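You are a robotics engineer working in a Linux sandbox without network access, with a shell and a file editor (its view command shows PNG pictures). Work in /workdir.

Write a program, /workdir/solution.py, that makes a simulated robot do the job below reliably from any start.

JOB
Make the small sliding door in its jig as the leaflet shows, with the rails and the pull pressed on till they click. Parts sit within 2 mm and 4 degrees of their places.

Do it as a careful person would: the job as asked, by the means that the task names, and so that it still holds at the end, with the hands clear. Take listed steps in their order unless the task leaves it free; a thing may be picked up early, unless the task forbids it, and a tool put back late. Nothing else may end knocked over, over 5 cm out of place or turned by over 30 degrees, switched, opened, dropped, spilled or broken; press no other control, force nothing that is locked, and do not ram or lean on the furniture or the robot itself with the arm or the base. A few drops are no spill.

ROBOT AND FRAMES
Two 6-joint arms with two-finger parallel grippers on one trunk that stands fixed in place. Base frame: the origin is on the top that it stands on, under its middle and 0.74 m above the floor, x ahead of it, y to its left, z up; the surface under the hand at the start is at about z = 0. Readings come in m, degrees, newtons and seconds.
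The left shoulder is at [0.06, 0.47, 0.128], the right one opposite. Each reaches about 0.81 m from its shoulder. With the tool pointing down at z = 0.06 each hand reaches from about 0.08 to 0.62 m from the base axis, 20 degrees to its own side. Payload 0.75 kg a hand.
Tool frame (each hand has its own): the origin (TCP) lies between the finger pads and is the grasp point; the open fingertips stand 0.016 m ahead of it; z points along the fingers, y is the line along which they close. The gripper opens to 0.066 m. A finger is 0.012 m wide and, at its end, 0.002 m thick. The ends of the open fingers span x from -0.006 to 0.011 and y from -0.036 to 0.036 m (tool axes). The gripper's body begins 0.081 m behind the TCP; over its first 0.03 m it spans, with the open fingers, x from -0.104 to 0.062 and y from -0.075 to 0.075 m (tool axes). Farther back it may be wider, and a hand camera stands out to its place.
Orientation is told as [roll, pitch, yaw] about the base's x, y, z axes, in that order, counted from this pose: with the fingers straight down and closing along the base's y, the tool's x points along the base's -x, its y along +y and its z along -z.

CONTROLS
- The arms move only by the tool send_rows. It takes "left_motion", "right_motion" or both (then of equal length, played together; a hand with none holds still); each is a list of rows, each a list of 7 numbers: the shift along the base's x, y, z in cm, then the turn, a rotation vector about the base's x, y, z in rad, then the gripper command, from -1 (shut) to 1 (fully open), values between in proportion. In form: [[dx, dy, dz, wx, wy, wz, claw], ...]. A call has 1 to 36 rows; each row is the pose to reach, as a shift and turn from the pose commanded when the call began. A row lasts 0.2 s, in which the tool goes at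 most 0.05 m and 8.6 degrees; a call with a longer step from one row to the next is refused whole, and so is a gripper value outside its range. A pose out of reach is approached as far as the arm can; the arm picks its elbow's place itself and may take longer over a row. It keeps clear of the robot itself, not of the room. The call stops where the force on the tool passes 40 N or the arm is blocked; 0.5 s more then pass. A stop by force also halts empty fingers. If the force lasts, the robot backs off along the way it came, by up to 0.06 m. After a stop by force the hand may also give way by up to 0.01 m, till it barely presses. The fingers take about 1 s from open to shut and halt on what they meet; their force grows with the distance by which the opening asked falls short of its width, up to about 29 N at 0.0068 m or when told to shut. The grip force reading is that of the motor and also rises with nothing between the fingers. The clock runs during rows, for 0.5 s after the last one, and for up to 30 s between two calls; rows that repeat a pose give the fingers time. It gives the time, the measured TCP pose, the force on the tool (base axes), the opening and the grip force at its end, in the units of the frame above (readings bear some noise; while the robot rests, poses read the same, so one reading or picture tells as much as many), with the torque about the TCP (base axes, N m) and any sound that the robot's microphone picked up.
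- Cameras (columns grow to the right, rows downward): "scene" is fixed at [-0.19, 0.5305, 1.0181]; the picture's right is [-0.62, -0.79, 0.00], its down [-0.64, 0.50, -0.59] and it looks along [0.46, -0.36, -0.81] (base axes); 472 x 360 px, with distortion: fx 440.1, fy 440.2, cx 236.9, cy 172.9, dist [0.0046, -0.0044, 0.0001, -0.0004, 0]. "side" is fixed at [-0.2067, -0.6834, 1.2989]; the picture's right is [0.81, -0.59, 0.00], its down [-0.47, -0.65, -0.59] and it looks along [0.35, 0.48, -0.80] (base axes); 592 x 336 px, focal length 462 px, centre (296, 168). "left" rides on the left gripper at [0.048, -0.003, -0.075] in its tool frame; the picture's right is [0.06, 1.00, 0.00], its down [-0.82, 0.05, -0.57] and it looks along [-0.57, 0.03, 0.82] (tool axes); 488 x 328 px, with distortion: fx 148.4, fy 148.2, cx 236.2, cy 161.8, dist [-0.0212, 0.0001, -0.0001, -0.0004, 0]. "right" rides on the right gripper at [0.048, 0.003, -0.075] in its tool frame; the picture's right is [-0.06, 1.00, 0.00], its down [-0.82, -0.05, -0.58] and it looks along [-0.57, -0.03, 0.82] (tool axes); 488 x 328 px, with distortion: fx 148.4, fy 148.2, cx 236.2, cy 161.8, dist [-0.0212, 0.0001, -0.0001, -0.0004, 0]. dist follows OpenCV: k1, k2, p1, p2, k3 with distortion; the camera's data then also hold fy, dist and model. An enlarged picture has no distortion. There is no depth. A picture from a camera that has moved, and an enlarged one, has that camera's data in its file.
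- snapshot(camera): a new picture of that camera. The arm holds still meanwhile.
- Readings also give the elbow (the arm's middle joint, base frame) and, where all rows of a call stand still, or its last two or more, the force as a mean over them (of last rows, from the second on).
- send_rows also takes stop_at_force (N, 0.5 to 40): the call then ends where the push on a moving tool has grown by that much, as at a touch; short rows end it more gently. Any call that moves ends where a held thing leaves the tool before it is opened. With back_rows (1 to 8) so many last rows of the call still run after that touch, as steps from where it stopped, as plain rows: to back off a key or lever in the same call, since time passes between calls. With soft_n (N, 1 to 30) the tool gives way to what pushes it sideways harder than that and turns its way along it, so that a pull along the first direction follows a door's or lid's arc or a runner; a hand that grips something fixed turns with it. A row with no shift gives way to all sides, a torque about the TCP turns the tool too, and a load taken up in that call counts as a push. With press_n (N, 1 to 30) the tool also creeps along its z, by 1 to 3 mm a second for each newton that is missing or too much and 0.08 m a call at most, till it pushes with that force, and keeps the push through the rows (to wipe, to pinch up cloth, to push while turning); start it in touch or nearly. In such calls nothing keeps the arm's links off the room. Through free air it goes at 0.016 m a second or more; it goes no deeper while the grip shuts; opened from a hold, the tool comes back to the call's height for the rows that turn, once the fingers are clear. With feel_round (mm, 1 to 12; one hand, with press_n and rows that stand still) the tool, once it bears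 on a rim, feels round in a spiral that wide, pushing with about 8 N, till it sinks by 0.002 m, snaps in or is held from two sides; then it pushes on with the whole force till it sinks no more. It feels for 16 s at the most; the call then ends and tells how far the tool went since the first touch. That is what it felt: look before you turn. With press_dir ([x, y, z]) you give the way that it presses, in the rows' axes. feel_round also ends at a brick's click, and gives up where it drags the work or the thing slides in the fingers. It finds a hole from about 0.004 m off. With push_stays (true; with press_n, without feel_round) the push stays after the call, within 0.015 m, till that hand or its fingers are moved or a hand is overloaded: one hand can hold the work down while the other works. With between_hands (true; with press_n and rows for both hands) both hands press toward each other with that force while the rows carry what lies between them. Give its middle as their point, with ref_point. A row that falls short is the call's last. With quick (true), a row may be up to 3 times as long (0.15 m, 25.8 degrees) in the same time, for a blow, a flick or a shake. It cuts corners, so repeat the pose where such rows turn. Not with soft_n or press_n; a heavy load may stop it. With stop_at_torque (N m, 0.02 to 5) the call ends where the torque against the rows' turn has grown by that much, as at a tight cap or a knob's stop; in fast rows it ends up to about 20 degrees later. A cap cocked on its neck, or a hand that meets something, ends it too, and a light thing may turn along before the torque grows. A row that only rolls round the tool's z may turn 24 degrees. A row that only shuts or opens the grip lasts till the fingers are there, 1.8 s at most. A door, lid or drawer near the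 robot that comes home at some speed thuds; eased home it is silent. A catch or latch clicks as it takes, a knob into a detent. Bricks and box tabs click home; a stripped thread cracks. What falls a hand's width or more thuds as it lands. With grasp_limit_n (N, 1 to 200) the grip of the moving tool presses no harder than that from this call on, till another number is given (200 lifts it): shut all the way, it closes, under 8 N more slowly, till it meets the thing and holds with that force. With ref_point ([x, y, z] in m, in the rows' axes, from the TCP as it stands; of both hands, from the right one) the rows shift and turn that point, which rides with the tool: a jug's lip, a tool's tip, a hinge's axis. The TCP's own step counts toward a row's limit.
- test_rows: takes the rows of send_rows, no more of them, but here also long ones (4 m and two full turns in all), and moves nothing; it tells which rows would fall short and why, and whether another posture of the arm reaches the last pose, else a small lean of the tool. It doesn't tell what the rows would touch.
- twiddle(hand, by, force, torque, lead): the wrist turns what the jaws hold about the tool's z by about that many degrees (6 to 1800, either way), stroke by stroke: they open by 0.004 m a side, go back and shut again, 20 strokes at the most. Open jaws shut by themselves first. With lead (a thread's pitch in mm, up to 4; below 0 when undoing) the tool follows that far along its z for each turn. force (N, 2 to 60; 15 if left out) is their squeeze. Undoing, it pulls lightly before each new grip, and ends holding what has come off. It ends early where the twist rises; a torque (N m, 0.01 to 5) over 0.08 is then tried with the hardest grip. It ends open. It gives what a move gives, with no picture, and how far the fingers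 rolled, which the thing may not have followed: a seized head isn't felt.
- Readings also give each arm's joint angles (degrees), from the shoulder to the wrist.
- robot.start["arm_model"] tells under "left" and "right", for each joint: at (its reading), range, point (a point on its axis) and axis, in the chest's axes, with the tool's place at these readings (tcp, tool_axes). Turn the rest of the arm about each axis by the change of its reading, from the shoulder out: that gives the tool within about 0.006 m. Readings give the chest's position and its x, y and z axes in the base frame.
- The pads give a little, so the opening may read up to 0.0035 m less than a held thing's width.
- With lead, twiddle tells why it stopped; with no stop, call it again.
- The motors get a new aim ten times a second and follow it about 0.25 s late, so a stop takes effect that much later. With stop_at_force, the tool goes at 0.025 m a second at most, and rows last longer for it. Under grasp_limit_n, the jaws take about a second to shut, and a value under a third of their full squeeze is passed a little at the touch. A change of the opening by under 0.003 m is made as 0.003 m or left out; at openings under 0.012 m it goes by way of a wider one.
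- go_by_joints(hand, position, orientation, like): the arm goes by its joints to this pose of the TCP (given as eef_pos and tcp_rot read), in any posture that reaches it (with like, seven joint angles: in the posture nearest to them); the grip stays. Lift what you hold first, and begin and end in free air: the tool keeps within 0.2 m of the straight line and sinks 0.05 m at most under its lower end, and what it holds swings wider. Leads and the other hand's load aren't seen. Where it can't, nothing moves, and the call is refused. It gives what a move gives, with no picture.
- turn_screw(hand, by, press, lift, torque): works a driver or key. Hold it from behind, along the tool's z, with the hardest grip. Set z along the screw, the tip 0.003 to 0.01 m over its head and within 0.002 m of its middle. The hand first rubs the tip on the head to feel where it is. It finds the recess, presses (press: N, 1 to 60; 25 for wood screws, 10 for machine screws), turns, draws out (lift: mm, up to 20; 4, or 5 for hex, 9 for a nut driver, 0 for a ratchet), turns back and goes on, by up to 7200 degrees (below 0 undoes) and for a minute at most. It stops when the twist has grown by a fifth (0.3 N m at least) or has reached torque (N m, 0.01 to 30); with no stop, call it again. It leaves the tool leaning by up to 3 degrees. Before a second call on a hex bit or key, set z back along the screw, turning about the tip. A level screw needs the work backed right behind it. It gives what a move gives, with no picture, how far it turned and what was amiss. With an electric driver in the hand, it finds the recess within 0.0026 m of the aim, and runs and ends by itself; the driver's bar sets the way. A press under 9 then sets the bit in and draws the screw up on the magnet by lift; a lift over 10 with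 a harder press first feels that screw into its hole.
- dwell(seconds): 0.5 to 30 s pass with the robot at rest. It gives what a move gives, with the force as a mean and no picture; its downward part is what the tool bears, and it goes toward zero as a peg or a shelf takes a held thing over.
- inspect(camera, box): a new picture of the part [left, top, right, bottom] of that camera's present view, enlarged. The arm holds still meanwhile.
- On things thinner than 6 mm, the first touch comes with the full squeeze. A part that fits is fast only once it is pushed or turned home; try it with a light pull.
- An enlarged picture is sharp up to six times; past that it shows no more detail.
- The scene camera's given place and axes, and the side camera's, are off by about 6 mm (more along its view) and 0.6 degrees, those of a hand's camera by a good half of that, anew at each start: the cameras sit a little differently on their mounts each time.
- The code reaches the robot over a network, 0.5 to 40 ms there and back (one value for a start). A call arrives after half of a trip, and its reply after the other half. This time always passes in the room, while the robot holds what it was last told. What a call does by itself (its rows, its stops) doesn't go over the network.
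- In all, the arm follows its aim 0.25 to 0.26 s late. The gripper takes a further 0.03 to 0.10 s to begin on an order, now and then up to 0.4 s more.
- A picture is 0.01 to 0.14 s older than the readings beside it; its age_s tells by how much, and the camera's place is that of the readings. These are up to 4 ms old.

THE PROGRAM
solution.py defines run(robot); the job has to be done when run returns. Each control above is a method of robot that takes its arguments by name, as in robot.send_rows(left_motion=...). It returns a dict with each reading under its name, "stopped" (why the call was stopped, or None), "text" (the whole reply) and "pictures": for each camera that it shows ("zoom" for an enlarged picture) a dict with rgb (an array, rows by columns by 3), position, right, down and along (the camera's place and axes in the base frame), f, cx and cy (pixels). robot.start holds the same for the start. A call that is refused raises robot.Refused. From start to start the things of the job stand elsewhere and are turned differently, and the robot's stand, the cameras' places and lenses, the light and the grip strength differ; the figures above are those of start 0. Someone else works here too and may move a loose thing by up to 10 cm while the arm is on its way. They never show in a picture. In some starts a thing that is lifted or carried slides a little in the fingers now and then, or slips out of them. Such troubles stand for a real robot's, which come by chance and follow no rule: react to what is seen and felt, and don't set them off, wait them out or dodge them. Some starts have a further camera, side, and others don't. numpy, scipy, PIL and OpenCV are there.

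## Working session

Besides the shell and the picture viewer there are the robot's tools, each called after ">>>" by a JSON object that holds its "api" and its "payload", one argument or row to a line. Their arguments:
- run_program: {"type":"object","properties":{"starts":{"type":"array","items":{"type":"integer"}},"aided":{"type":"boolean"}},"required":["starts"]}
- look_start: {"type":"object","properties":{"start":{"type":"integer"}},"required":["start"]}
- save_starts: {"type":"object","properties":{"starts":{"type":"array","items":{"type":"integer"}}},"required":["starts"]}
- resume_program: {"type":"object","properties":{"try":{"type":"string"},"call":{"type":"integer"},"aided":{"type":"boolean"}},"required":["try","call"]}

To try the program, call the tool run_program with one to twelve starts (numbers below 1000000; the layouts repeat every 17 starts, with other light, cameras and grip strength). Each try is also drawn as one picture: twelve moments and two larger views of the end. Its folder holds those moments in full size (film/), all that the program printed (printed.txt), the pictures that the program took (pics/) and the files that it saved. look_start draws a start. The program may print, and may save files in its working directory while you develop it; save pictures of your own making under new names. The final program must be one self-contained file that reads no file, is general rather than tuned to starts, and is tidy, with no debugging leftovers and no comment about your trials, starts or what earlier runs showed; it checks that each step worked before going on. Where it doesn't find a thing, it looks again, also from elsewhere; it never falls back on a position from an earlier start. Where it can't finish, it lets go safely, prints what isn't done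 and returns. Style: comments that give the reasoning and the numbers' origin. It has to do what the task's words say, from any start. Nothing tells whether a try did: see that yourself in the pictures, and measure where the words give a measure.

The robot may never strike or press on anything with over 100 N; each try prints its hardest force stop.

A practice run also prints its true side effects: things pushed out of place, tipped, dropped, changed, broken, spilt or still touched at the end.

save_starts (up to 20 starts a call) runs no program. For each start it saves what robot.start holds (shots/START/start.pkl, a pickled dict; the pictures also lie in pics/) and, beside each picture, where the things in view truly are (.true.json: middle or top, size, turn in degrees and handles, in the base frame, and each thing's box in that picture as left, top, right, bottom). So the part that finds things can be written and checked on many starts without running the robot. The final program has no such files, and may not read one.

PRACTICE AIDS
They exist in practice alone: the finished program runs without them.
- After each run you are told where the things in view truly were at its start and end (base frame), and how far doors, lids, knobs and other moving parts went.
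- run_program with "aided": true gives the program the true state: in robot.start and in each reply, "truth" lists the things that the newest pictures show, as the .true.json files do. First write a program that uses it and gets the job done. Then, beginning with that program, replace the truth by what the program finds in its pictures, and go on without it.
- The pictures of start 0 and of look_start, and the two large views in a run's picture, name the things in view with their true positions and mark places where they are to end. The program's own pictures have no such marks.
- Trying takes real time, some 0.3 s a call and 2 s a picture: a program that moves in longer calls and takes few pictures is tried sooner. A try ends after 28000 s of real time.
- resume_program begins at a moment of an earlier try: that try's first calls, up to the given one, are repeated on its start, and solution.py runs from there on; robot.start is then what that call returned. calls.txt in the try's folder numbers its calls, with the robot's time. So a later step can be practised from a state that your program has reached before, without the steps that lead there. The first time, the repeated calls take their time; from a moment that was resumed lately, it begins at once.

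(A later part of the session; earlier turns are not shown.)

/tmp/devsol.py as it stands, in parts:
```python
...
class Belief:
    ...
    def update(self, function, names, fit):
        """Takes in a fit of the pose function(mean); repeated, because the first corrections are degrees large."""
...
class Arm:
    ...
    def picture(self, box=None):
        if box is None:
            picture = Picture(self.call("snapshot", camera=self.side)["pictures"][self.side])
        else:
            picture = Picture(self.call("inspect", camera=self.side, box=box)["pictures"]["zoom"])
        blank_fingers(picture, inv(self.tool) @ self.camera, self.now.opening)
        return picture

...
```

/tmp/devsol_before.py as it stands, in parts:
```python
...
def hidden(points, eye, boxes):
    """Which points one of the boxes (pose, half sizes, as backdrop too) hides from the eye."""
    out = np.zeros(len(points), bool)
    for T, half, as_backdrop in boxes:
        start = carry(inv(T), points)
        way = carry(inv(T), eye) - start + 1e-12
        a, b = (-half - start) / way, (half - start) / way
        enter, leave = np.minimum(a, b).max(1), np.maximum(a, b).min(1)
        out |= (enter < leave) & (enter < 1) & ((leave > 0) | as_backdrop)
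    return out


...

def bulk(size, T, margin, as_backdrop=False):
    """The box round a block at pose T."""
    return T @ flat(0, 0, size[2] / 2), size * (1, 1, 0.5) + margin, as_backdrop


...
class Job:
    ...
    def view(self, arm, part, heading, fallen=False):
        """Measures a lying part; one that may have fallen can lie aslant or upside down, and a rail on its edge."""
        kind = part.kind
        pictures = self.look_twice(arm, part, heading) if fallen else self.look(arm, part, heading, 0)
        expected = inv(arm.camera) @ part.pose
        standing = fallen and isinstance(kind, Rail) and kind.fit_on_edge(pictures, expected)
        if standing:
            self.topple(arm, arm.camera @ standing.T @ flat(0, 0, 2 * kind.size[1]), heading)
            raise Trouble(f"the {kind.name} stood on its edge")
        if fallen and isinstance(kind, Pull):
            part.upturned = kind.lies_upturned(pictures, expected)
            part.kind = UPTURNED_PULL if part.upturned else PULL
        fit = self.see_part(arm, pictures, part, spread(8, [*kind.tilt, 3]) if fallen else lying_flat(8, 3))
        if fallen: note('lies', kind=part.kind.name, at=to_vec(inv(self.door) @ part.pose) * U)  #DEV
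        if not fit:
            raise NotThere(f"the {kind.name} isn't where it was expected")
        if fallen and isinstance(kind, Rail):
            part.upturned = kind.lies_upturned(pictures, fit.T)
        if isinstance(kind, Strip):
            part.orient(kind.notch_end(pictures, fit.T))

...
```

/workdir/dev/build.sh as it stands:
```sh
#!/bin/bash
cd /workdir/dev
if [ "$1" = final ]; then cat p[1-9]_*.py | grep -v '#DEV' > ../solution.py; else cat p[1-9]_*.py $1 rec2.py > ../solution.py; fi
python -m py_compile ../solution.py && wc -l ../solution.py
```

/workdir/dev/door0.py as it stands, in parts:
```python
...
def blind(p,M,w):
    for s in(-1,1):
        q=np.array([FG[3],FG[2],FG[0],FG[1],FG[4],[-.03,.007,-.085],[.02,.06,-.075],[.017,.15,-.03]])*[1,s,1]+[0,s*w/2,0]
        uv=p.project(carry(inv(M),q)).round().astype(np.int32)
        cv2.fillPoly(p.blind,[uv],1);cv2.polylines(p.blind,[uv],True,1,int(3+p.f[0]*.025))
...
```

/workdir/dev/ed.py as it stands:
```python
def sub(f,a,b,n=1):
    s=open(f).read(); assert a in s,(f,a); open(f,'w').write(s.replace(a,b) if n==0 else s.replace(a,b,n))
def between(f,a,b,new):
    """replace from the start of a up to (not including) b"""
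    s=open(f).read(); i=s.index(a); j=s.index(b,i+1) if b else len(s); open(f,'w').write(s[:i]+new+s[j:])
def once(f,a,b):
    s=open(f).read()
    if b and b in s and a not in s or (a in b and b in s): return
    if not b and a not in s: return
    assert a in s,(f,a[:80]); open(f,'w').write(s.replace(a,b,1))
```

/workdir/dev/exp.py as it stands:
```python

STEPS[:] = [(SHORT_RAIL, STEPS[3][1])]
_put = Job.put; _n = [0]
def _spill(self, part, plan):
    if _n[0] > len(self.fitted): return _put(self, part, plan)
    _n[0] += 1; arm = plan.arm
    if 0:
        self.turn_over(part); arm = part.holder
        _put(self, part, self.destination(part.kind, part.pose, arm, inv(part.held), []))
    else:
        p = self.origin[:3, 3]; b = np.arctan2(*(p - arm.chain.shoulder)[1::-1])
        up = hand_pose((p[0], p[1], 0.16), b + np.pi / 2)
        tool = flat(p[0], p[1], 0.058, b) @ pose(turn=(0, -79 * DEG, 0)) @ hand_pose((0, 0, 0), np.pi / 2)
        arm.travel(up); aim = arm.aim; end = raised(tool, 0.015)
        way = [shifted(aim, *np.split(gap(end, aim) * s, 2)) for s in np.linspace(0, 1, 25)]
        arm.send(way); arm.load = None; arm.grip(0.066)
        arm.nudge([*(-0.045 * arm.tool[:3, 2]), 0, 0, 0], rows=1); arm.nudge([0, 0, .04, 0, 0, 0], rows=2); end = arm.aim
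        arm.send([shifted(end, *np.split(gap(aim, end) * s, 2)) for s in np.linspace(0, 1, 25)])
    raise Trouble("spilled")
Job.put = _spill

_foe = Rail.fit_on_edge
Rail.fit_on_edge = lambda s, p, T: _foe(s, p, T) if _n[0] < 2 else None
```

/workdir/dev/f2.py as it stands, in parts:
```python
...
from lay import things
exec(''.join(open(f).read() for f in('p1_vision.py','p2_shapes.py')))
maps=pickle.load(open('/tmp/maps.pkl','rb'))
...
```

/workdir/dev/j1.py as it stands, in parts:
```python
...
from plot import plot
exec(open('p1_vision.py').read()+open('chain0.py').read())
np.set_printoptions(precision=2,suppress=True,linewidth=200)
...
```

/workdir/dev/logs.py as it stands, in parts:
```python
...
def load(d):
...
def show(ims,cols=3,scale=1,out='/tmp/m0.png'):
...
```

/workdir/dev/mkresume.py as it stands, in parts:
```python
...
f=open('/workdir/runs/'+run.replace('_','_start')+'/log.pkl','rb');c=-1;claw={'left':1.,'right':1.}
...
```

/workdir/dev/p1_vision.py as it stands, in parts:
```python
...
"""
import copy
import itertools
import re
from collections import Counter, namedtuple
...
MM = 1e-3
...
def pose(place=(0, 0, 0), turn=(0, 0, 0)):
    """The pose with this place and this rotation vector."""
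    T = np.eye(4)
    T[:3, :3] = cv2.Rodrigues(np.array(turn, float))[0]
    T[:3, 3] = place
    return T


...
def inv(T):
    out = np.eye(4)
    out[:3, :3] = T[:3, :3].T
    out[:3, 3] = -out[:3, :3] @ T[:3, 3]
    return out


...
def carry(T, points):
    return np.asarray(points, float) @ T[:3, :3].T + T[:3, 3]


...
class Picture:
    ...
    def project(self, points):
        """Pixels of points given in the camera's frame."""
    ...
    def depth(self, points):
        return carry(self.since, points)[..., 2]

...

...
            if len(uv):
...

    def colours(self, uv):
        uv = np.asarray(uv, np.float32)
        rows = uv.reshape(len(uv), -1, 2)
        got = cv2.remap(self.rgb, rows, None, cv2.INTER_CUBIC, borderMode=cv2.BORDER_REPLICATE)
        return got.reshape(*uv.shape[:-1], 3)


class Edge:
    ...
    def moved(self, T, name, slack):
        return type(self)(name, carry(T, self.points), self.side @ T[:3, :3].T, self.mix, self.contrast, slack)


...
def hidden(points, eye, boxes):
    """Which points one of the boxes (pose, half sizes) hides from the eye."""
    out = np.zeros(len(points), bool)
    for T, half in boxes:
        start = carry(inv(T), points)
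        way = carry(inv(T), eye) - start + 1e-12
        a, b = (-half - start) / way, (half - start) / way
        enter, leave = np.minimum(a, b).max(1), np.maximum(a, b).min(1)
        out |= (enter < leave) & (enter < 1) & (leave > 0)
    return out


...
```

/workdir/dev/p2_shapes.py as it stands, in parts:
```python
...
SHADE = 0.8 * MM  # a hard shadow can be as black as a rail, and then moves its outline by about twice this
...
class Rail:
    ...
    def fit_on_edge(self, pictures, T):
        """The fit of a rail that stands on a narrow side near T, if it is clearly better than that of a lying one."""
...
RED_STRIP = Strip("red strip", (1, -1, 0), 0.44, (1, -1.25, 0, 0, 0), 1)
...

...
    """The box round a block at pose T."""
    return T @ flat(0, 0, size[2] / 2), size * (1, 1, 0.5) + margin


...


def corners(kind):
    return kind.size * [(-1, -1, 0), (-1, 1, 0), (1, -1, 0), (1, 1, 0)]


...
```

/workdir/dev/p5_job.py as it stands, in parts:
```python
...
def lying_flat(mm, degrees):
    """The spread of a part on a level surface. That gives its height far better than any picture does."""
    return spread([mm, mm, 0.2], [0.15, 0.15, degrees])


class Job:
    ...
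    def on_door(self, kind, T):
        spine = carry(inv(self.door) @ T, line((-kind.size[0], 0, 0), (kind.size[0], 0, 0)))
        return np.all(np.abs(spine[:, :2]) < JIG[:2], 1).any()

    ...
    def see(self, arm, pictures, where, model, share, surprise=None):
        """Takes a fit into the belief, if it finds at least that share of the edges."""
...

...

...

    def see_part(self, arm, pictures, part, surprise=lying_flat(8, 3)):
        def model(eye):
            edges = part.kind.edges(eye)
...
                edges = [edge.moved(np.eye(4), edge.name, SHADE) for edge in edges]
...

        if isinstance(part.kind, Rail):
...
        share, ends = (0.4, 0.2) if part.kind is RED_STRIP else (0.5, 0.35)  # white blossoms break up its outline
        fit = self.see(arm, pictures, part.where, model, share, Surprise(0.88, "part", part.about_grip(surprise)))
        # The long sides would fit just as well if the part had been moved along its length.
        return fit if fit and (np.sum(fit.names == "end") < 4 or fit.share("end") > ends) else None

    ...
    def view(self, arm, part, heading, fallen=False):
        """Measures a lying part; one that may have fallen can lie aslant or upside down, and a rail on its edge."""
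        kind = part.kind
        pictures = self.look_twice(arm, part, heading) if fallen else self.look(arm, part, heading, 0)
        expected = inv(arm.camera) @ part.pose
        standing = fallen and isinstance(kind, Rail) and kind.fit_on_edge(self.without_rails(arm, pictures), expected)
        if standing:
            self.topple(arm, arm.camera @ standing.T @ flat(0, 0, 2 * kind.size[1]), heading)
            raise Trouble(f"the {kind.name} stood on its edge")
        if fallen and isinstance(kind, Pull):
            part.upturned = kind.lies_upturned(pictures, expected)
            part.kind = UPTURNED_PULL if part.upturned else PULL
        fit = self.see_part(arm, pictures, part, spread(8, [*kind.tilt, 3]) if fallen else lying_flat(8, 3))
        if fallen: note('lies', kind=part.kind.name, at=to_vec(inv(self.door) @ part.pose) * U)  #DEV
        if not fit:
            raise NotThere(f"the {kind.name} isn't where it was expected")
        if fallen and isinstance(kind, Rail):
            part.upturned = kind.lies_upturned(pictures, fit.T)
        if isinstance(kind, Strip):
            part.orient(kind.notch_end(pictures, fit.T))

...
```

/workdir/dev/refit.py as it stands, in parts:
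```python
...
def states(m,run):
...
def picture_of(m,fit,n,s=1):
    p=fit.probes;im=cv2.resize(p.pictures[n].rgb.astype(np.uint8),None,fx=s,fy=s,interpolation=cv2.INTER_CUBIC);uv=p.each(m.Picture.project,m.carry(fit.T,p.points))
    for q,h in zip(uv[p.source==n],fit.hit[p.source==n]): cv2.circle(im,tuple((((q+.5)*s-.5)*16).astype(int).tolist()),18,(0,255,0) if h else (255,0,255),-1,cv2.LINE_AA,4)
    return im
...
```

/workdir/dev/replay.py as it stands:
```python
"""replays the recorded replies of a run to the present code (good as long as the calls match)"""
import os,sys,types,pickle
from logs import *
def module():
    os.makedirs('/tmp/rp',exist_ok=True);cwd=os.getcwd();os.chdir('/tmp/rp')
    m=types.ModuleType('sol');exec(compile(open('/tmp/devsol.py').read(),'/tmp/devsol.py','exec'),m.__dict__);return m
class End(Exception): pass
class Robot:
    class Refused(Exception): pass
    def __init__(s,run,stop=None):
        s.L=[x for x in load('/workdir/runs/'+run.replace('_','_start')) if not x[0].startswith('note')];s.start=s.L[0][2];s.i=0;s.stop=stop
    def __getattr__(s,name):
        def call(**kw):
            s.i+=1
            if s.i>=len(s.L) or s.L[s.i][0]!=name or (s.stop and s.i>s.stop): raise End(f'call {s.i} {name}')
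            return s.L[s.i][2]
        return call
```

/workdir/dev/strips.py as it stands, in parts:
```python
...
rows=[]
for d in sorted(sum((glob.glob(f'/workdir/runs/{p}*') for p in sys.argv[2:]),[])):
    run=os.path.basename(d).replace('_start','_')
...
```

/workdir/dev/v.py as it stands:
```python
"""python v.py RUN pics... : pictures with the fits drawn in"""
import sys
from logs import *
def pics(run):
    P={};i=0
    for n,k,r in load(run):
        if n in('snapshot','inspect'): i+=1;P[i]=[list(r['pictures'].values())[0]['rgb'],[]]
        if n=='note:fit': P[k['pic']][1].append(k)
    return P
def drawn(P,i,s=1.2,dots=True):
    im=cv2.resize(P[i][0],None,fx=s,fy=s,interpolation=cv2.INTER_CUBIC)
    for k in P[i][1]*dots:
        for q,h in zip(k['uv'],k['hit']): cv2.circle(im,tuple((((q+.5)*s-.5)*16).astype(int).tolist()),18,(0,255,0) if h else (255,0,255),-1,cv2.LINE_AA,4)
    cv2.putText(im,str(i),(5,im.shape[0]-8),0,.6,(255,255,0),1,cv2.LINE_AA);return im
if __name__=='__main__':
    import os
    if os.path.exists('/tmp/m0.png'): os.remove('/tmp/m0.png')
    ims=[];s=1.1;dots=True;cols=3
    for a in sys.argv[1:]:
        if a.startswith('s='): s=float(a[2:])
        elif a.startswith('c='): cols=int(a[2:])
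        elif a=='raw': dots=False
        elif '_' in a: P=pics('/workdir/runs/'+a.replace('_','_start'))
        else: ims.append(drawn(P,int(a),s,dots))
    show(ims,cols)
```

View /tmp/m0.png

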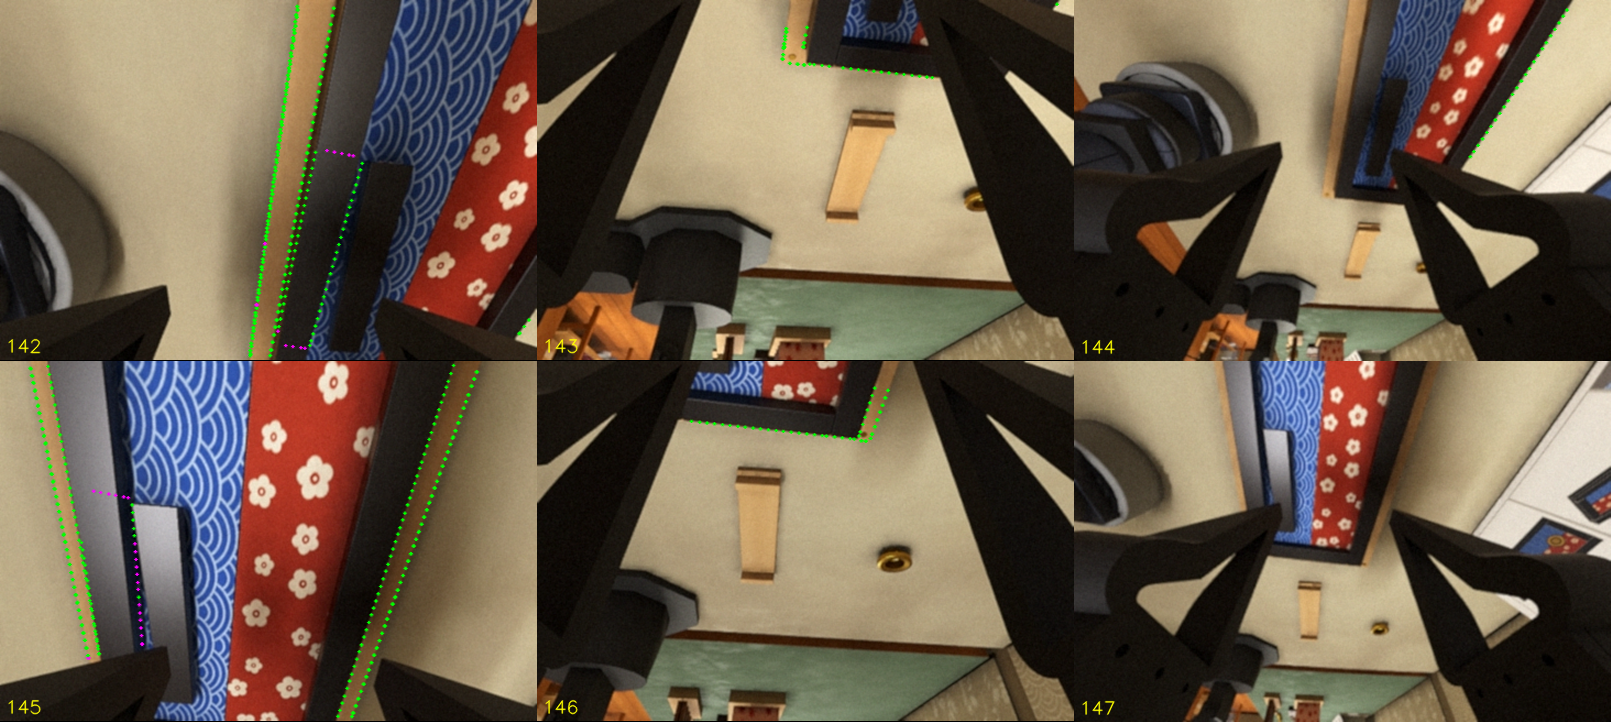

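```bash
cd /workdir/dev; cat mkresume.py; echo -----; cat exp3.py; echo ----; cp /tmp/devsol.py /tmp/devsol_before.py; python - <<'EOF'
from ed import *
once('p1_vision.py','import itertools\n','import copy\nimport itertools\n')
once('p1_vision.py','''    def colours(self, uv):''','''    def without(self, bodies):
        """A copy that is blind to these convex bodies, each given by points in the camera's frame."""
        other = copy.copy(self)
        other.blind = self.blind.copy()
        for points in bodies:
            uv = self.project(points[self.depth(points) > 0.02])
            if len(uv):
                cv2.fillConvexPoly(other.blind, cv2.convexHull(uv.round().astype(np.int32)), 1)
        return other

    def colours(self, uv):''')
once('p1_vision.py','"""Which points one of the boxes (pose, half sizes, as backdrop too) hides from the eye."""','"""Which points one of the boxes (pose, half sizes) hides from the eye."""')
once('p1_vision.py','for T, half, as_backdrop in boxes:','for T, half in boxes:')
once('p1_vision.py','((leave > 0) | as_backdrop)','(leave > 0)  ') if 'as_backdrop' in open('p1_vision.py').read() else None
s=open('p1_vision.py').read().replace('(leave > 0)  \n','(leave > 0)\n');open('p1_vision.py','w').write(s)
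s=open('p2_shapes.py').read().replace('def bulk(size, T, margin, as_backdrop=False):','def bulk(size, T, margin):').replace('+ margin, as_backdrop','+ margin');open('p2_shapes.py','w').write(s)
once('p2_shapes.py','''def corners(kind):''','''def hull(T, half):
    """Points all along the four long edges of a box."""
    return carry(T, half * list(itertools.product(np.linspace(-1, 1, 30), (-1, 1), (-1, 1))))


def corners(kind):''')
s=open('p5_job.py').read()
if 'as_backdrop' in s:
    between('p5_job.py','    def see_part(','        fit = self.see(arm, pictures, part.where','''    def rails(self, door):
        """The boxes round the fitted rails, for the door at that pose."""
        return [bulk(kind.size, door @ place, MM) for kind, place in self.fitted if isinstance(kind, Rail)]

    def without_rails(self, arm, pictures):
        """A rail doesn't show against the fitted ones, and their edges would pass for its own."""
        bodies = [hull(*box) for box in self.rails(inv(arm.camera) @ self.door)]
        return [picture.without(bodies) for picture in pictures]

    def see_part(self, arm, pictures, part, surprise=lying_flat(8, 3)):
        def model(eye):
            edges = part.kind.edges(eye)
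            if isinstance(part.kind, Rail) and not part.holder:
                edges = [edge.moved(np.eye(4), edge.name, SHADE) for edge in edges]
            return edges, dict(enumerate(self.rails(inv(part.pose) @ self.door)))

        if isinstance(part.kind, Rail):
            pictures = self.without_rails(arm, pictures)
        share, ends = (0.4, 0.2) if part.kind is RED_STRIP else (0.5, 0.35)  # white blossoms break up its outline
''')
once('p5_job.py','kind.fit_on_edge(pictures, expected)','kind.fit_on_edge(self.without_rails(arm, pictures), expected)')
EOF
grep -n backdrop p*.py; bash dev.sh
cat > rails.py <<'EOF'
"""rails.py SOL OUT RUNS: refits the recorded rail views with fitted rails on the door"""
from refit import *
import glob,pickle
os.makedirs('/tmp/rp',exist_ok=True);os.chdir('/tmp/rp');m=types.ModuleType('sol');exec(compile(open(sys.argv[1]).read(),'sol','exec'),m.__dict__)
got={};m.note=lambda name,fit=None,**kw:got.update({name:(fit,kw)})
rows=[]
for d in sorted(sum((glob.glob(f'/workdir/runs/{p}*') for p in sys.argv[3:]),[])):
    run=os.path.basename(d).replace('_start','_')
    try:
        for label,k,j,arm,part,pics in states(m,run):
            if label[:4] not in('long','shor') or len(j.fitted)<3 or not j.on_door(part.kind,part.pose): continue
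            P=pics();edge=None
            if k['n']==6:
                part.kind.fit_on_edge(j.without_rails(arm,P) if hasattr(j,'without_rails') else P,m.inv(arm.camera)@part.pose);edge=got['onedge'][1]
            ok=j.see_part(arm,P,part,*k['more']);f=got['fit'][0]
            rows.append(dict(run=run,pic=k['pic'],n=k['n'],label=label,ok=bool(ok),share=f.share(),count=len(f.hit),end=f.share('end'),nend=int((f.names=='end').sum()),T=m.inv(j.door)@part.pose,edge=edge))
    except Exception as x: print(run,repr(x)[:100])
pickle.dump(rows,open(sys.argv[2],'wb'));print(len(rows))
EOF
cat > rails2.py <<'EOF'
import sys,pickle,numpy as np
A,B=(pickle.load(open(f,'rb')) for f in sys.argv[1:3])
def s(r): return f"ok={int(r['ok'])} {r['share']:.2f}/{r['count']} end={r['end']:.2f}/{r['nend']}"+(f" L{r['edge']['lying']:.2f} S{r['edge']['standing']:.2f}" if r['edge'] else '')
for l in sorted({r['label'] for r in A}):
    print(l,*[(sum(r['ok'] for r in R if r['label']==l),np.percentile([r['share'] for r in R if r['label']==l],[0,5,50]).round(2).tolist()) for R in(A,B)])
st=lambda r:r['edge'] and r['edge']['standing']>max(.65,r['edge']['lying']+.12)
for a,b in zip(A,B):
    d=(b['T']-a['T'])[:3,3]*1000
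    if a['ok']!=b['ok'] or np.linalg.norm(d)>1.5 or not b['ok'] or st(a)!=st(b): print(a['run'],a['pic'],a['label'],s(a),'|',s(b),d.round(1))
EOF
export OMP_NUM_THREADS=1; (python rails.py /tmp/devsol_before.py /tmp/ra.pkl 020 021 028 029 030 033 034 035 036 2>&1 | cut -c1-200 | tail -5) & (python rails.py /tmp/devsol.py /tmp/rb.pkl 020 021 028 029 030 033 034 035 036 2>&1 | cut -c1-200 | tail -5); wait; python rails2.py /tmp/ra.pkl /tmp/rb.pkl
```

```text
"""python mkresume.py RUN CALL exp.py : builds solution.py = job code + state before CALL + experiment(job, robot)"""
import sys,pickle,base64,zlib,subprocess,numpy as np
run,call,exp=sys.argv[1],int(sys.argv[2]),sys.argv[3]
f=open('/workdir/runs/'+run.replace('_','_start')+'/log.pkl','rb');c=-1;claw={'left':1.,'right':1.}
while c<call:
    n,k,r=pickle.load(f)
    if n=='note:state': state=k
    if n.startswith('note'): continue
    c+=1
    if n=='start': start=r
    if n=='send_rows':
        for s in claw:
            if s+'_motion' in k: claw[s]=k[s+'_motion'][-1][6]
for p in start['pictures'].values(): p['rgb']=np.zeros((2,2,3),np.uint8)
state={k:v for k,v in state.items() if k!='now'}
blob=base64.b64encode(zlib.compress(pickle.dumps((start,state,claw)))).decode()
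open('/tmp/resume_part.py','w').write(f'''
import base64 as _b, zlib as _z, pickle as _p, types as _t
def run(robot):
    start, k, claw = _p.loads(_z.decompress(_b.b64decode("{blob}")))
    now = robot.start; robot.start = start
    job = Job(robot); K = {{q.name: q for q in KINDS}}
    job.anchor = k['anchor']; job.fitted = [(K[a], T) for a, T in k['fitted']]
    part = k['part'] and Part(job.belief, K[k['part'][0]], k['part'][1], np.eye(6))
    job.belief.mean, job.belief.cov = dict(k['mean']), k['cov'].copy()
    for arm in job.arms:
        arm.now = Posture(arm.side, arm.chain, now); arm.aim = arm.now.read; arm.claw = claw[arm.side]
        arm.parked = arm.side != k['side']
        if not arm.parked:
            active = arm
            if part and k['part'][2]: part.holder, arm.load = arm, part
    experiment(job, active, part, robot)
'''+open(exp).read())
subprocess.run(['bash','build.sh','/tmp/resume_part.py'])
-----

def experiment(job, arm, part, robot):
    arm.load = None
    job.upset.add(job.missing()[0][0])
    while job.missing() and max(job.setbacks.values(), default=0) < 3:
        job.attempt(*job.missing()[0])
    print(job.missing() and "Not done" or "done")
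----
805
805
long (6, [0.78, 0.79, 0.82]) (6, [0.78, 0.79, 0.81])
long-held (113, [0.76, 0.82, 0.93]) (113, [0.76, 0.82, 0.93])
short (268, [0.64, 0.76, 0.94]) (275, [0.57, 0.77, 0.94])
short-held (410, [0.88, 0.95, 1.0]) (410, [0.85, 0.95, 1.0])
021_71 343 short-held ok=1 1.00/44 end=1.00/14 | ok=1 1.00/39 end=1.00/6 [-0.1  5.3  1.9]
036_166 150 long-held ok=0 0.93/157 end=0.00/5 | ok=0 0.93/157 end=0.00/5 [0. 0. 0.]
036_167 147 short ok=0 0.71/102 end=0.00/15 L0.53 S0.51 | ok=1 0.78/108 end=1.00/20 L0.65 S0.45 [ -0.7 -30.9  -3.3]
036_167 171 short ok=0 0.64/99 end=0.07/15 L0.44 S0.57 | ok=1 0.72/106 end=1.00/20 L0.60 S0.52 [  2.7 -28.2  -0.1]
036_167 195 short ok=0 0.74/107 end=0.00/15 L0.48 S0.54 | ok=1 0.76/108 end=0.95/20 L0.53 S0.50 [ -0.8 -30.7  -3.3]
036_167 213 short ok=0 0.71/106 end=0.00/16 L0.65 S0.55 | ok=1 0.57/105 end=1.00/19 L0.53 S0.51 [ -0.3 -28.4  -0.1]
036_167 231 short ok=0 0.73/104 end=0.00/15 L0.47 S0.44 | ok=1 0.65/100 end=0.95/19 L0.56 S0.51 [ -0.1 -29.5  -0.1]
036_167 249 short ok=0 0.71/104 end=0.00/15 L0.67 S0.59 | ok=1 0.70/101 end=1.00/19 L0.56 S0.56 [ -0.5 -28.3  -0.1]
036_167 273 short ok=0 0.74/104 end=0.00/15 L0.66 S0.48 | ok=1 0.73/106 end=1.00/19 L0.57 S0.52 [ -0.9 -30.7  -3.7]
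```

```bash
cd /workdir/dev; cat > two.py <<'EOF'
from refit import *
ims=[]
for sol,run,pic in [a.split(':') for a in sys.argv[1:]]:
    os.chdir('/tmp/rp');m=types.ModuleType('sol');exec(compile(open('/tmp/devsol'+sol+'.py').read(),'sol','exec'),m.__dict__)
    got={};m.note=lambda name,fit=None,**kw:got.update({name:(fit,kw)})
    for label,k,j,arm,part,pics in states(m,run):
        if k['pic']==int(pic) and k['name']=='see_part':
            j.see_part(arm,pics(),part,*k['more']);f=got['fit'][0];print(sol,run,pic,got['fit'][1]['d'].round(1))
            for n in sorted(np.unique(f.probes.source),key=lambda n:-(f.probes.source==n).sum())[:2]: ims.append(cv2.resize(picture_of(m,f,n),(520,350),interpolation=cv2.INTER_AREA))
show(ims,3)
EOF
OMP_NUM_THREADS=1 python two.py _before:021_71:343 :021_71:343 :036_167:213 2>&1 | cut -c1-200; grep -E ' p343 ' ../runs/021_start71/log.txt | grep -Ev 'steer|sink|align' | head -8 | cut -c1-200
```

```text
_before 021_71 343 [ 5.0  0.5 -3.2  0.5  7.4  0.6]
 021_71 343 [-0.3  0.4 -1.3  0.4  5.3  0.5]
 036_167 213 [-0.2  0.5 -0.3 -0.0 -0.1  4.2]
c1653 p343 t1806 fit what=where good=False share=0/1 d=[5.0 0.5 -3.2 0.5 7.4 0.6] found={end:14/14 side:30/30}
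c1653 p343 t1806 held tip=[-36.0 0.1 4.5] turn=[0.3 7.3 0.3] T=short:267,109,72,90,6
c1653 p343 t1806 fit what=door_at good=True share=0.9439/0.9439 d=[1.2 -0.3 -0.0 0.1 0.1 -0.1] found={0:0/2 2:4/4 3:7/7 core:0/1 jig:191/200}
c1653 p343 t1806 fit what=jig_at good=True share=0.97/0.97 d=[-0.7 -0.1 0.6 0.1 0.4 -0.0] found={jig:194/200}
c1677 p343 t1824 hover d=[0.5 -0.3 4.8 -0.4 -0.4 0.2] T=short:274,109,42,90,3
c1684 p343 t1829 touch d=[1.4 -1.4 0.2 -0.4 -0.4 0.2] push=8 T=short:275,108,36,90,0
c1687 p343 t1831 light d=[1.6 -2.0 11.1 -0.2 -0.4 -0.2] push=14.86 k=False T=short:275,108,33,90,3
c1694 p343 t1852 TEXT text=the left tool went since the first touch: [0.0003, -0.0009, -0.0007]
```

View /tmp/m0.png

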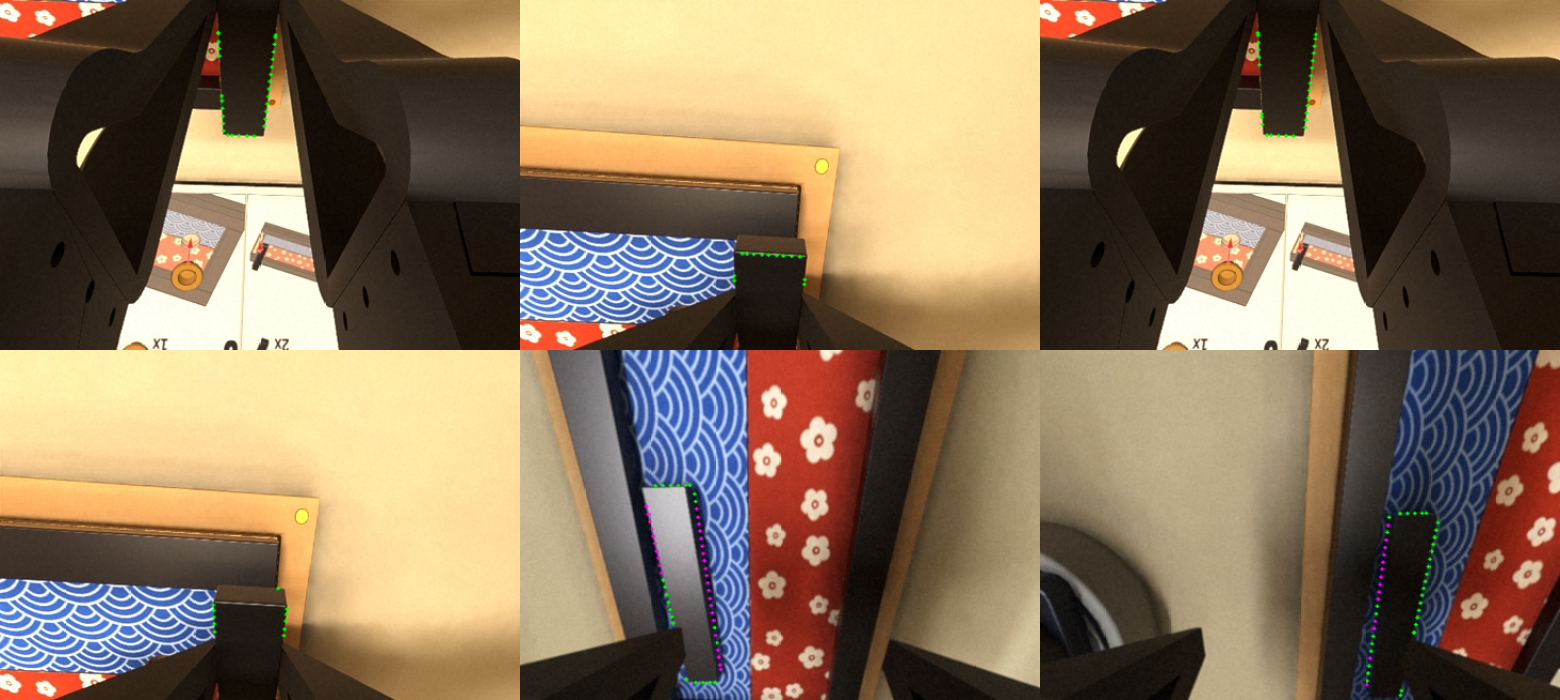

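```bash
cd /workdir/dev; mkdir -p old/v14; cp p[1-5]_*.py old/v14/; sed -i 's/default=0) < 3/default=0) < 5/' exp3.py; python mkresume.py 036_167 604 exp3.py 2>&1 | cut -c1-200
```

```text
1966 ../solution.py
```

>>> {"api": "resume_program", "payload": {
  "try": "036_start167",
  "call": 604,
  "aided": true
}}

```text
start 167: the program ran to its end; ended at 867 s after 330 calls; force stops 0; side effects: none; picture: runs/037_start167/film.png
truly, at the start (base frame, m): red blossom strip middle [0.254, 0.45, 0.018], turned -81.0 degrees; blue wave strip middle [0.238, -0.254, 0.018], turned -88.0 degrees; long black rail middle [0.417, 0.303, 0.006], turned -89.0 degrees; short black rail middle [0.371, -0.171, 0.006], turned -123.0 degrees; long black rail middle [0.353, 0.491, 0.006], turned -96.0 degrees; short black rail middle [0.085, -0.028, 0.006], turned -14.0 degrees; brass pull middle [0.397, -0.28, 0.007], turned 89.0 degrees; door leaflet middle [0.55, 0.134, 0.133], turned -91.0 degrees
truly, at the end (base frame, m): red blossom strip middle [0.259, 0.07, 0.016], turned -90.0 degrees; blue wave strip middle [0.202, 0.069, 0.016], turned -90.0 degrees; long black rail middle [0.293, 0.07, 0.024], turned -90.0 degrees; short black rail middle [0.232, -0.071, 0.024], turned -90.0 degrees; long black rail middle [0.169, 0.069, 0.024], turned 90.0 degrees; short black rail middle [0.23, 0.209, 0.024], turned 90.0 degrees; brass pull middle [0.23, 0.164, 0.015], turned 99.0 degrees; sliding door core middle [0.231, 0.069, 0.015], turned -90.0 degrees; strip rest middle [0.254, 0.45, 0.008], turned -83.0 degrees; door leaflet middle [0.55, 0.134, 0.133], turned -91.0 degrees; strip rest middle [0.238, -0.254, 0.008], turned -87.0 degrees
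done
```

```bash
cd /workdir; grep -Ev ' sink | align |TEXT|what=door_at|what=jig_at' runs/037_start167/log.txt | awk '/seen/{p=1} p' | sed '/DONE/q' | sed 's/ t[0-9]* / /; s/lag=.*//' | cut -c1-170 | head -44; echo; for s in 165 166 175; do echo == $s; grep -Ev ' steer | test | sink | align | held |TEXT|what=door_at|what=jig_at|relax' runs/036_start$s/log.txt | grep -B2 -E "TROUBLE.*isn't" | sed 's/ t[0-9]* / /' | cut -c1-170; done
```

```text
c25 p12 seen kind=short rail at=[98.7 201.0 15.0 95.3]
c33 p18 onedge lying=0.6226 standing=0.5882
c33 p18 fit what=where good=True share=0.75/0.75 d=[0.1 1.6 -0.3 -0.0 -0.0 -1.1] found={end:19/19 side:59/85}
c33 p18 lies kind=short rail at=[-57.2 33.4 17.9 0.0 -0.0 3.6]
c33 p18 holes ratio=1
c34 p18 test n=2 room=0.005 reply=every row is in reach
c34 p18 plan kind=short rail cost=7.22 arm=left at=[199.4 15.0 17.9 0.0 -0.0 94.2] grip=[-2.7 0.0 18.5 0.0 0.0 180.0] goal=[140.0 0.0 90.0] direct=True
c38 p21 fit what=where good=True share=0.8438/0.8438 d=[0.0 -0.1 -0.0 0.0 -0.0 0.1] found={end:10/10 side:44/54}
c43 p24 fit what=where good=True share=0.9762/0.9762 d=[0.3 -0.0 -0.1 -0.0 -0.0 0.1] found={end:14/14 side:68/70}
c44 p24 steer miss=[-0.6 -0.4 -26.7 0.5 0.0 0.2] push=0.6635 
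c45 p24 steer miss=[-0.8 0.0 -25.1 0.5 0.0 0.2] push=1.779 
c46 p24 steer miss=[-0.9 0.5 -22.4 0.3 0.1 -0.4] push=1.635 
c47 p24 steer miss=[-0.8 0.2 -19.5 0.1 0.1 -0.1] push=1.282 
c48 p24 steer miss=[-0.6 0.4 -17.2 0.2 0.0 0.0] push=0.8707 
c49 p24 steer miss=[-0.2 -0.2 -13.8 0.2 -0.0 0.1] push=2.223 
c50 p24 steer miss=[0.1 -1.2 -10.8 0.2 -0.0 -0.0] push=3.08 
c51 p24 steer miss=[0.8 -2.5 -4.1 -0.8 -0.3 -0.0] push=-0.9313 
c52 p24 steer miss=[0.2 -0.3 -2.6 -0.4 -0.1 0.1] push=1.05 
c53 p24 steer miss=[0.1 0.2 -2.5 -0.3 0.0 0.1] push=-0.4871 
c54 p24 steer miss=[-0.1 1.7 -2.2 0.2 0.1 0.1] push=1.157 
c55 p24 steer miss=[0.4 1.0 -0.1 0.2 0.1 0.0] push=1.689 
c55 p24 steer miss=[0.4 1.0 -16.1 0.2 0.1 0.0] push=1.689 
c56 p24 steer miss=[1.0 -0.5 -13.1 0.1 0.1 0.1] push=0.8987 
c57 p24 steer miss=[1.2 0.3 -11.0 0.1 0.0 0.1] push=1.562 
c58 p24 steer miss=[0.8 0.7 -9.0 0.3 0.1 0.2] push=2.024 
c59 p24 steer miss=[0.1 0.4 -5.9 0.3 0.0 0.2] push=0.7225 
c60 p24 steer miss=[-0.2 -0.4 -2.1 -0.0 -0.1 0.0] push=2.348 
c61 p24 steer miss=[-1.0 -1.6 -0.8 -0.3 -0.1 -0.1] push=1.477 
c62 p24 steer miss=[-1.4 -1.3 -0.0 -0.3 -0.1 -0.1] push=1.061 
c63 p24 gripped w=0.0191 miss=[-1.3 1.4 -0.0 -0.1 0.3 -0.1] tip=[1.3 -1.4 2.5]
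c67 p27 fit what=where good=True share=0.9067/0.9067 d=[0.2 -0.0 0.7 0.1 0.5 0.1] found={end:13/13 side:55/62}
c67 p27 held tip=[1.0 0.0 1.9] turn=[1.3 -0.0 -179.9] T=short:198,17,54,4,2
c71 p30 fit what=where good=True share=1/1 d=[-0.1 0.0 -0.8 -0.1 -0.6 -0.0] found={end:7/7 side:58/58}
c71 p30 held tip=[1.1 0.0 2.6] turn=[0.4 0.1 -179.9] T=short:231,182,78,89,2
c71 p30 steer miss=[1.2 24.9 -29.4 -3.4 -1.2 0.6] push=0.6042 
c72 p30 steer miss=[1.3 21.8 -26.6 -2.4 -0.8 -0.1] push=-0.7222 
c73 p30 steer miss=[-0.6 17.9 -23.5 -1.8 -0.4 0.1] push=-1.416 
c74 p30 steer miss=[-0.4 15.2 -21.0 -0.7 -0.4 0.2] push=-0.2678 
c75 p30 steer miss=[0.7 11.3 -18.6 -0.5 -0.4 -0.2] push=0.3091 
c76 p30 steer miss=[1.4 9.5 -15.2 0.1 -0.1 0.1] push=-0.2609 
c77 p30 steer miss=[0.2 5.9 -13.2 0.1 -0.1 0.0] push=-0.6617 
c78 p30 steer miss=[0.2 2.2 -10.0 0.0 -0.1 0.0] push=0.003133 
c79 p30 steer miss=[0.4 1.1 -7.2 0.1 -0.1 0.2] push=0.9905 
c80 p30 steer miss=[0.1 0.7 -6.4 0.3 -0.0 -0.1] push=0.3641 

== 165
c399 p99 plan kind=long rail cost=0.1293 arm=left at=[73.6 84.5 -0.0 0.0 -0.0 67.4] grip=[92.3 -0.0 18.5 0.0 0.0 180.0] goal=[0.0 -61.8 0.0] direct=True
c403 p102 fit what=where good=True share=0.7699/0.7699 d=[0.5 0.5 0.6 0.0 0.1 -0.1] found={end:1/9 side:86/104}
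c403 p102 TROUBLE why=the long rail isn't where it was expected T=long:109,177,6,-113,0
== 166
c540 p146 meet miss=[0.9 0.9 0.1 -0.1 0.1 -0.0] j=[50.2 5.8 116.8 125.6 51.2 -136.1] g=[50.6 7.0 122.3 129.0 53.4 -143.0]
c551 p150 fit what=where good=True share=0.9299/0.9299 d=[2.0 0.1 13.3 0.0 7.5 -0.1] found={end:0/5 side:146/152}
c551 p150 TROUBLE why=the long rail isn't in the fingers as it should be T=long:279,-39,95,-90,7
== 175
c359 p82 plan kind=long rail cost=0.1357 arm=left at=[383.9 233.0 0.0 -0.0 0.0 79.1] grip=[92.3 -0.0 18.5 0.0 0.0 180.0] goal=[0.0 -61.8 0.0] direct=True
c363 p85 fit what=where good=True share=0.7297/0.7297 d=[-0.1 -0.2 0.1 0.0 -0.0 0.0] found={end:3/9 side:78/102}
c363 p85 TROUBLE why=the long rail isn't where it was expected T=red:310,-79,16,-90,0
--
c400 p103 plan kind=long rail cost=0.1398 arm=left at=[386.7 248.2 0.0 0.0 -0.0 79.1] grip=[92.3 -0.0 18.5 0.0 0.0 180.0] goal=[0.0 -61.8 0.0] direct=True
c404 p106 fit what=where good=True share=0.7257/0.7257 d=[-0.4 -0.0 2.1 -0.2 0.5 0.0] found={end:3/9 side:79/104}
c404 p106 TROUBLE why=the long rail isn't where it was expected T=red:310,-79,16,-90,0
--
c507 p148 plan kind=long rail cost=0.2021 arm=left at=[386.2 248.1 -0.0 0.0 -0.0 79.0] grip=[92.3 -0.0 18.5 0.0 0.0 180.0] goal=[0.0 -61.8 0.0] direct=True
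c511 p151 fit what=where good=True share=0.7168/0.7168 d=[0.1 0.1 0.2 -0.0 0.0 -0.0] found={end:1/9 side:80/104}
c511 p151 TROUBLE why=the long rail isn't where it was expected T=long:178,290,6,-104,0
```

```bash
cd /workdir/dev; grep -E ' p(82|103|148) ' ../runs/036_start175/log.txt | grep where | cut -c1-200; grep -E 'seen kind=long' ../runs/036_start175/log.txt | cut -c1-160;  grep -E ' p9[69] ' ../runs/036_start165/log.txt | grep -E 'where|seen' | cut -c1-200; export OMP_NUM_THREADS=1; python v.py 036_175 80 83 149 s=1.0 c=3 2>&1 | cut -c1-200; cp /tmp/m0.png /tmp/a.png; python v.py 036_165 97 98 100 s=1.0 c=3 2>&1 | cut -c1-200;  cp /tmp/m0.png /tmp/b.png; python v.py 036_166 148 149 150 s=1.0 c=3 2>&1 | cut -c1-200; python -c "
import cv2,numpy as np
cv2.imwrite('/tmp/m0.png',np.vstack([cv2.imread(f) for f in('/tmp/a.png','/tmp/b.png','/tmp/m0.png')]))"
```

```text
c358 p82 t307 fit what=where good=True share=0.8586/0.8586 d=[-13.0 -2.1 0.7 0.0 0.1 -1.9] found={end:3/8 side:82/91}
c399 p103 t368 fit what=where good=True share=0.7944/0.7944 d=[5.8 -1.9 -0.0 0.0 -0.1 -1.9] found={end:8/18 side:162/196}
c506 p148 t506 fit what=where good=True share=0.7559/0.7559 d=[5.5 -1.4 -0.3 0.0 -0.1 -2.0] found={end:10/18 side:151/195}
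c353 p79 t298 seen kind=long rail at=[99.7 180.0 288.0 75.0]/[87.1 384.0 246.0 81.0]/[53.4 114.0 168.0 90.0]/[39.1 240.0 -417.0 93.0]/[34.3 87.0 -198.0 48.0]
c391 p97 t360 seen kind=long rail at=[99.4 180.0 288.0 75.0]/[90.5 384.0 243.0 81.0]/[34.4 87.0 -198.0 48.0]/[32.5 333.0 -396.0 60.0]/[25.7 543.0 588.0 159.0]
c433 p118 t421 seen kind=long rail at=[99.7 180.0 288.0 75.0]/[87.2 384.0 243.0 78.0]/[34.2 87.0 -198.0 48.0]/[32.2 333.0 -396.0 60.0]/[30.2 -36.0 -489.0 96.0]
c498 p142 t500 seen kind=long rail at=[99.8 177.0 288.0 75.0]/[89.4 384.0 243.0 81.0]/[34.3 87.0 -198.0 48.0]/[31.3 333.0 -396.0 60.0]/[25.9 -33.0 498.0 81.0]
c540 p163 t561 seen kind=long rail at=[99.4 177.0 288.0 75.0]/[91.0 384.0 243.0 78.0]/[33.0 87.0 -198.0 48.0]/[32.2 333.0 -396.0 57.0]
c607 p187 t648 seen kind=long rail at=[99.2 177.0 288.0 75.0]/[85.4 378.0 246.0 78.0]/[33.7 87.0 -198.0 48.0]/[31.7 333.0 -396.0 54.0]/[26.3 -33.0 492.0 81.0]
c847 p209 t873 seen kind=long rail at=[99.2 177.0 288.0 75.0]/[33.7 87.0 -198.0 48.0]/[31.7 333.0 -396.0 54.0]/[26.3 -33.0 492.0 81.0]/[25.7 -51.0 492.0 90.0]
c894 p233 t937 seen kind=long rail at=[97.9 207.0 225.0 75.0]/[33.2 87.0 -198.0 48.0]/[31.1 333.0 -396.0 54.0]
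c393 p96 t352 fit what=where good=False share=0.3115/0.3115 d=[0.0 -3.7 -0.0 -0.0 0.0 -0.2] found={end:0/10 side:38/112}
c398 p99 t359 fit what=where good=True share=0.7339/0.7339 d=[-3.6 -20.4 -0.3 -0.0 -0.1 -16.7] found={end:3/8 side:77/101}
```

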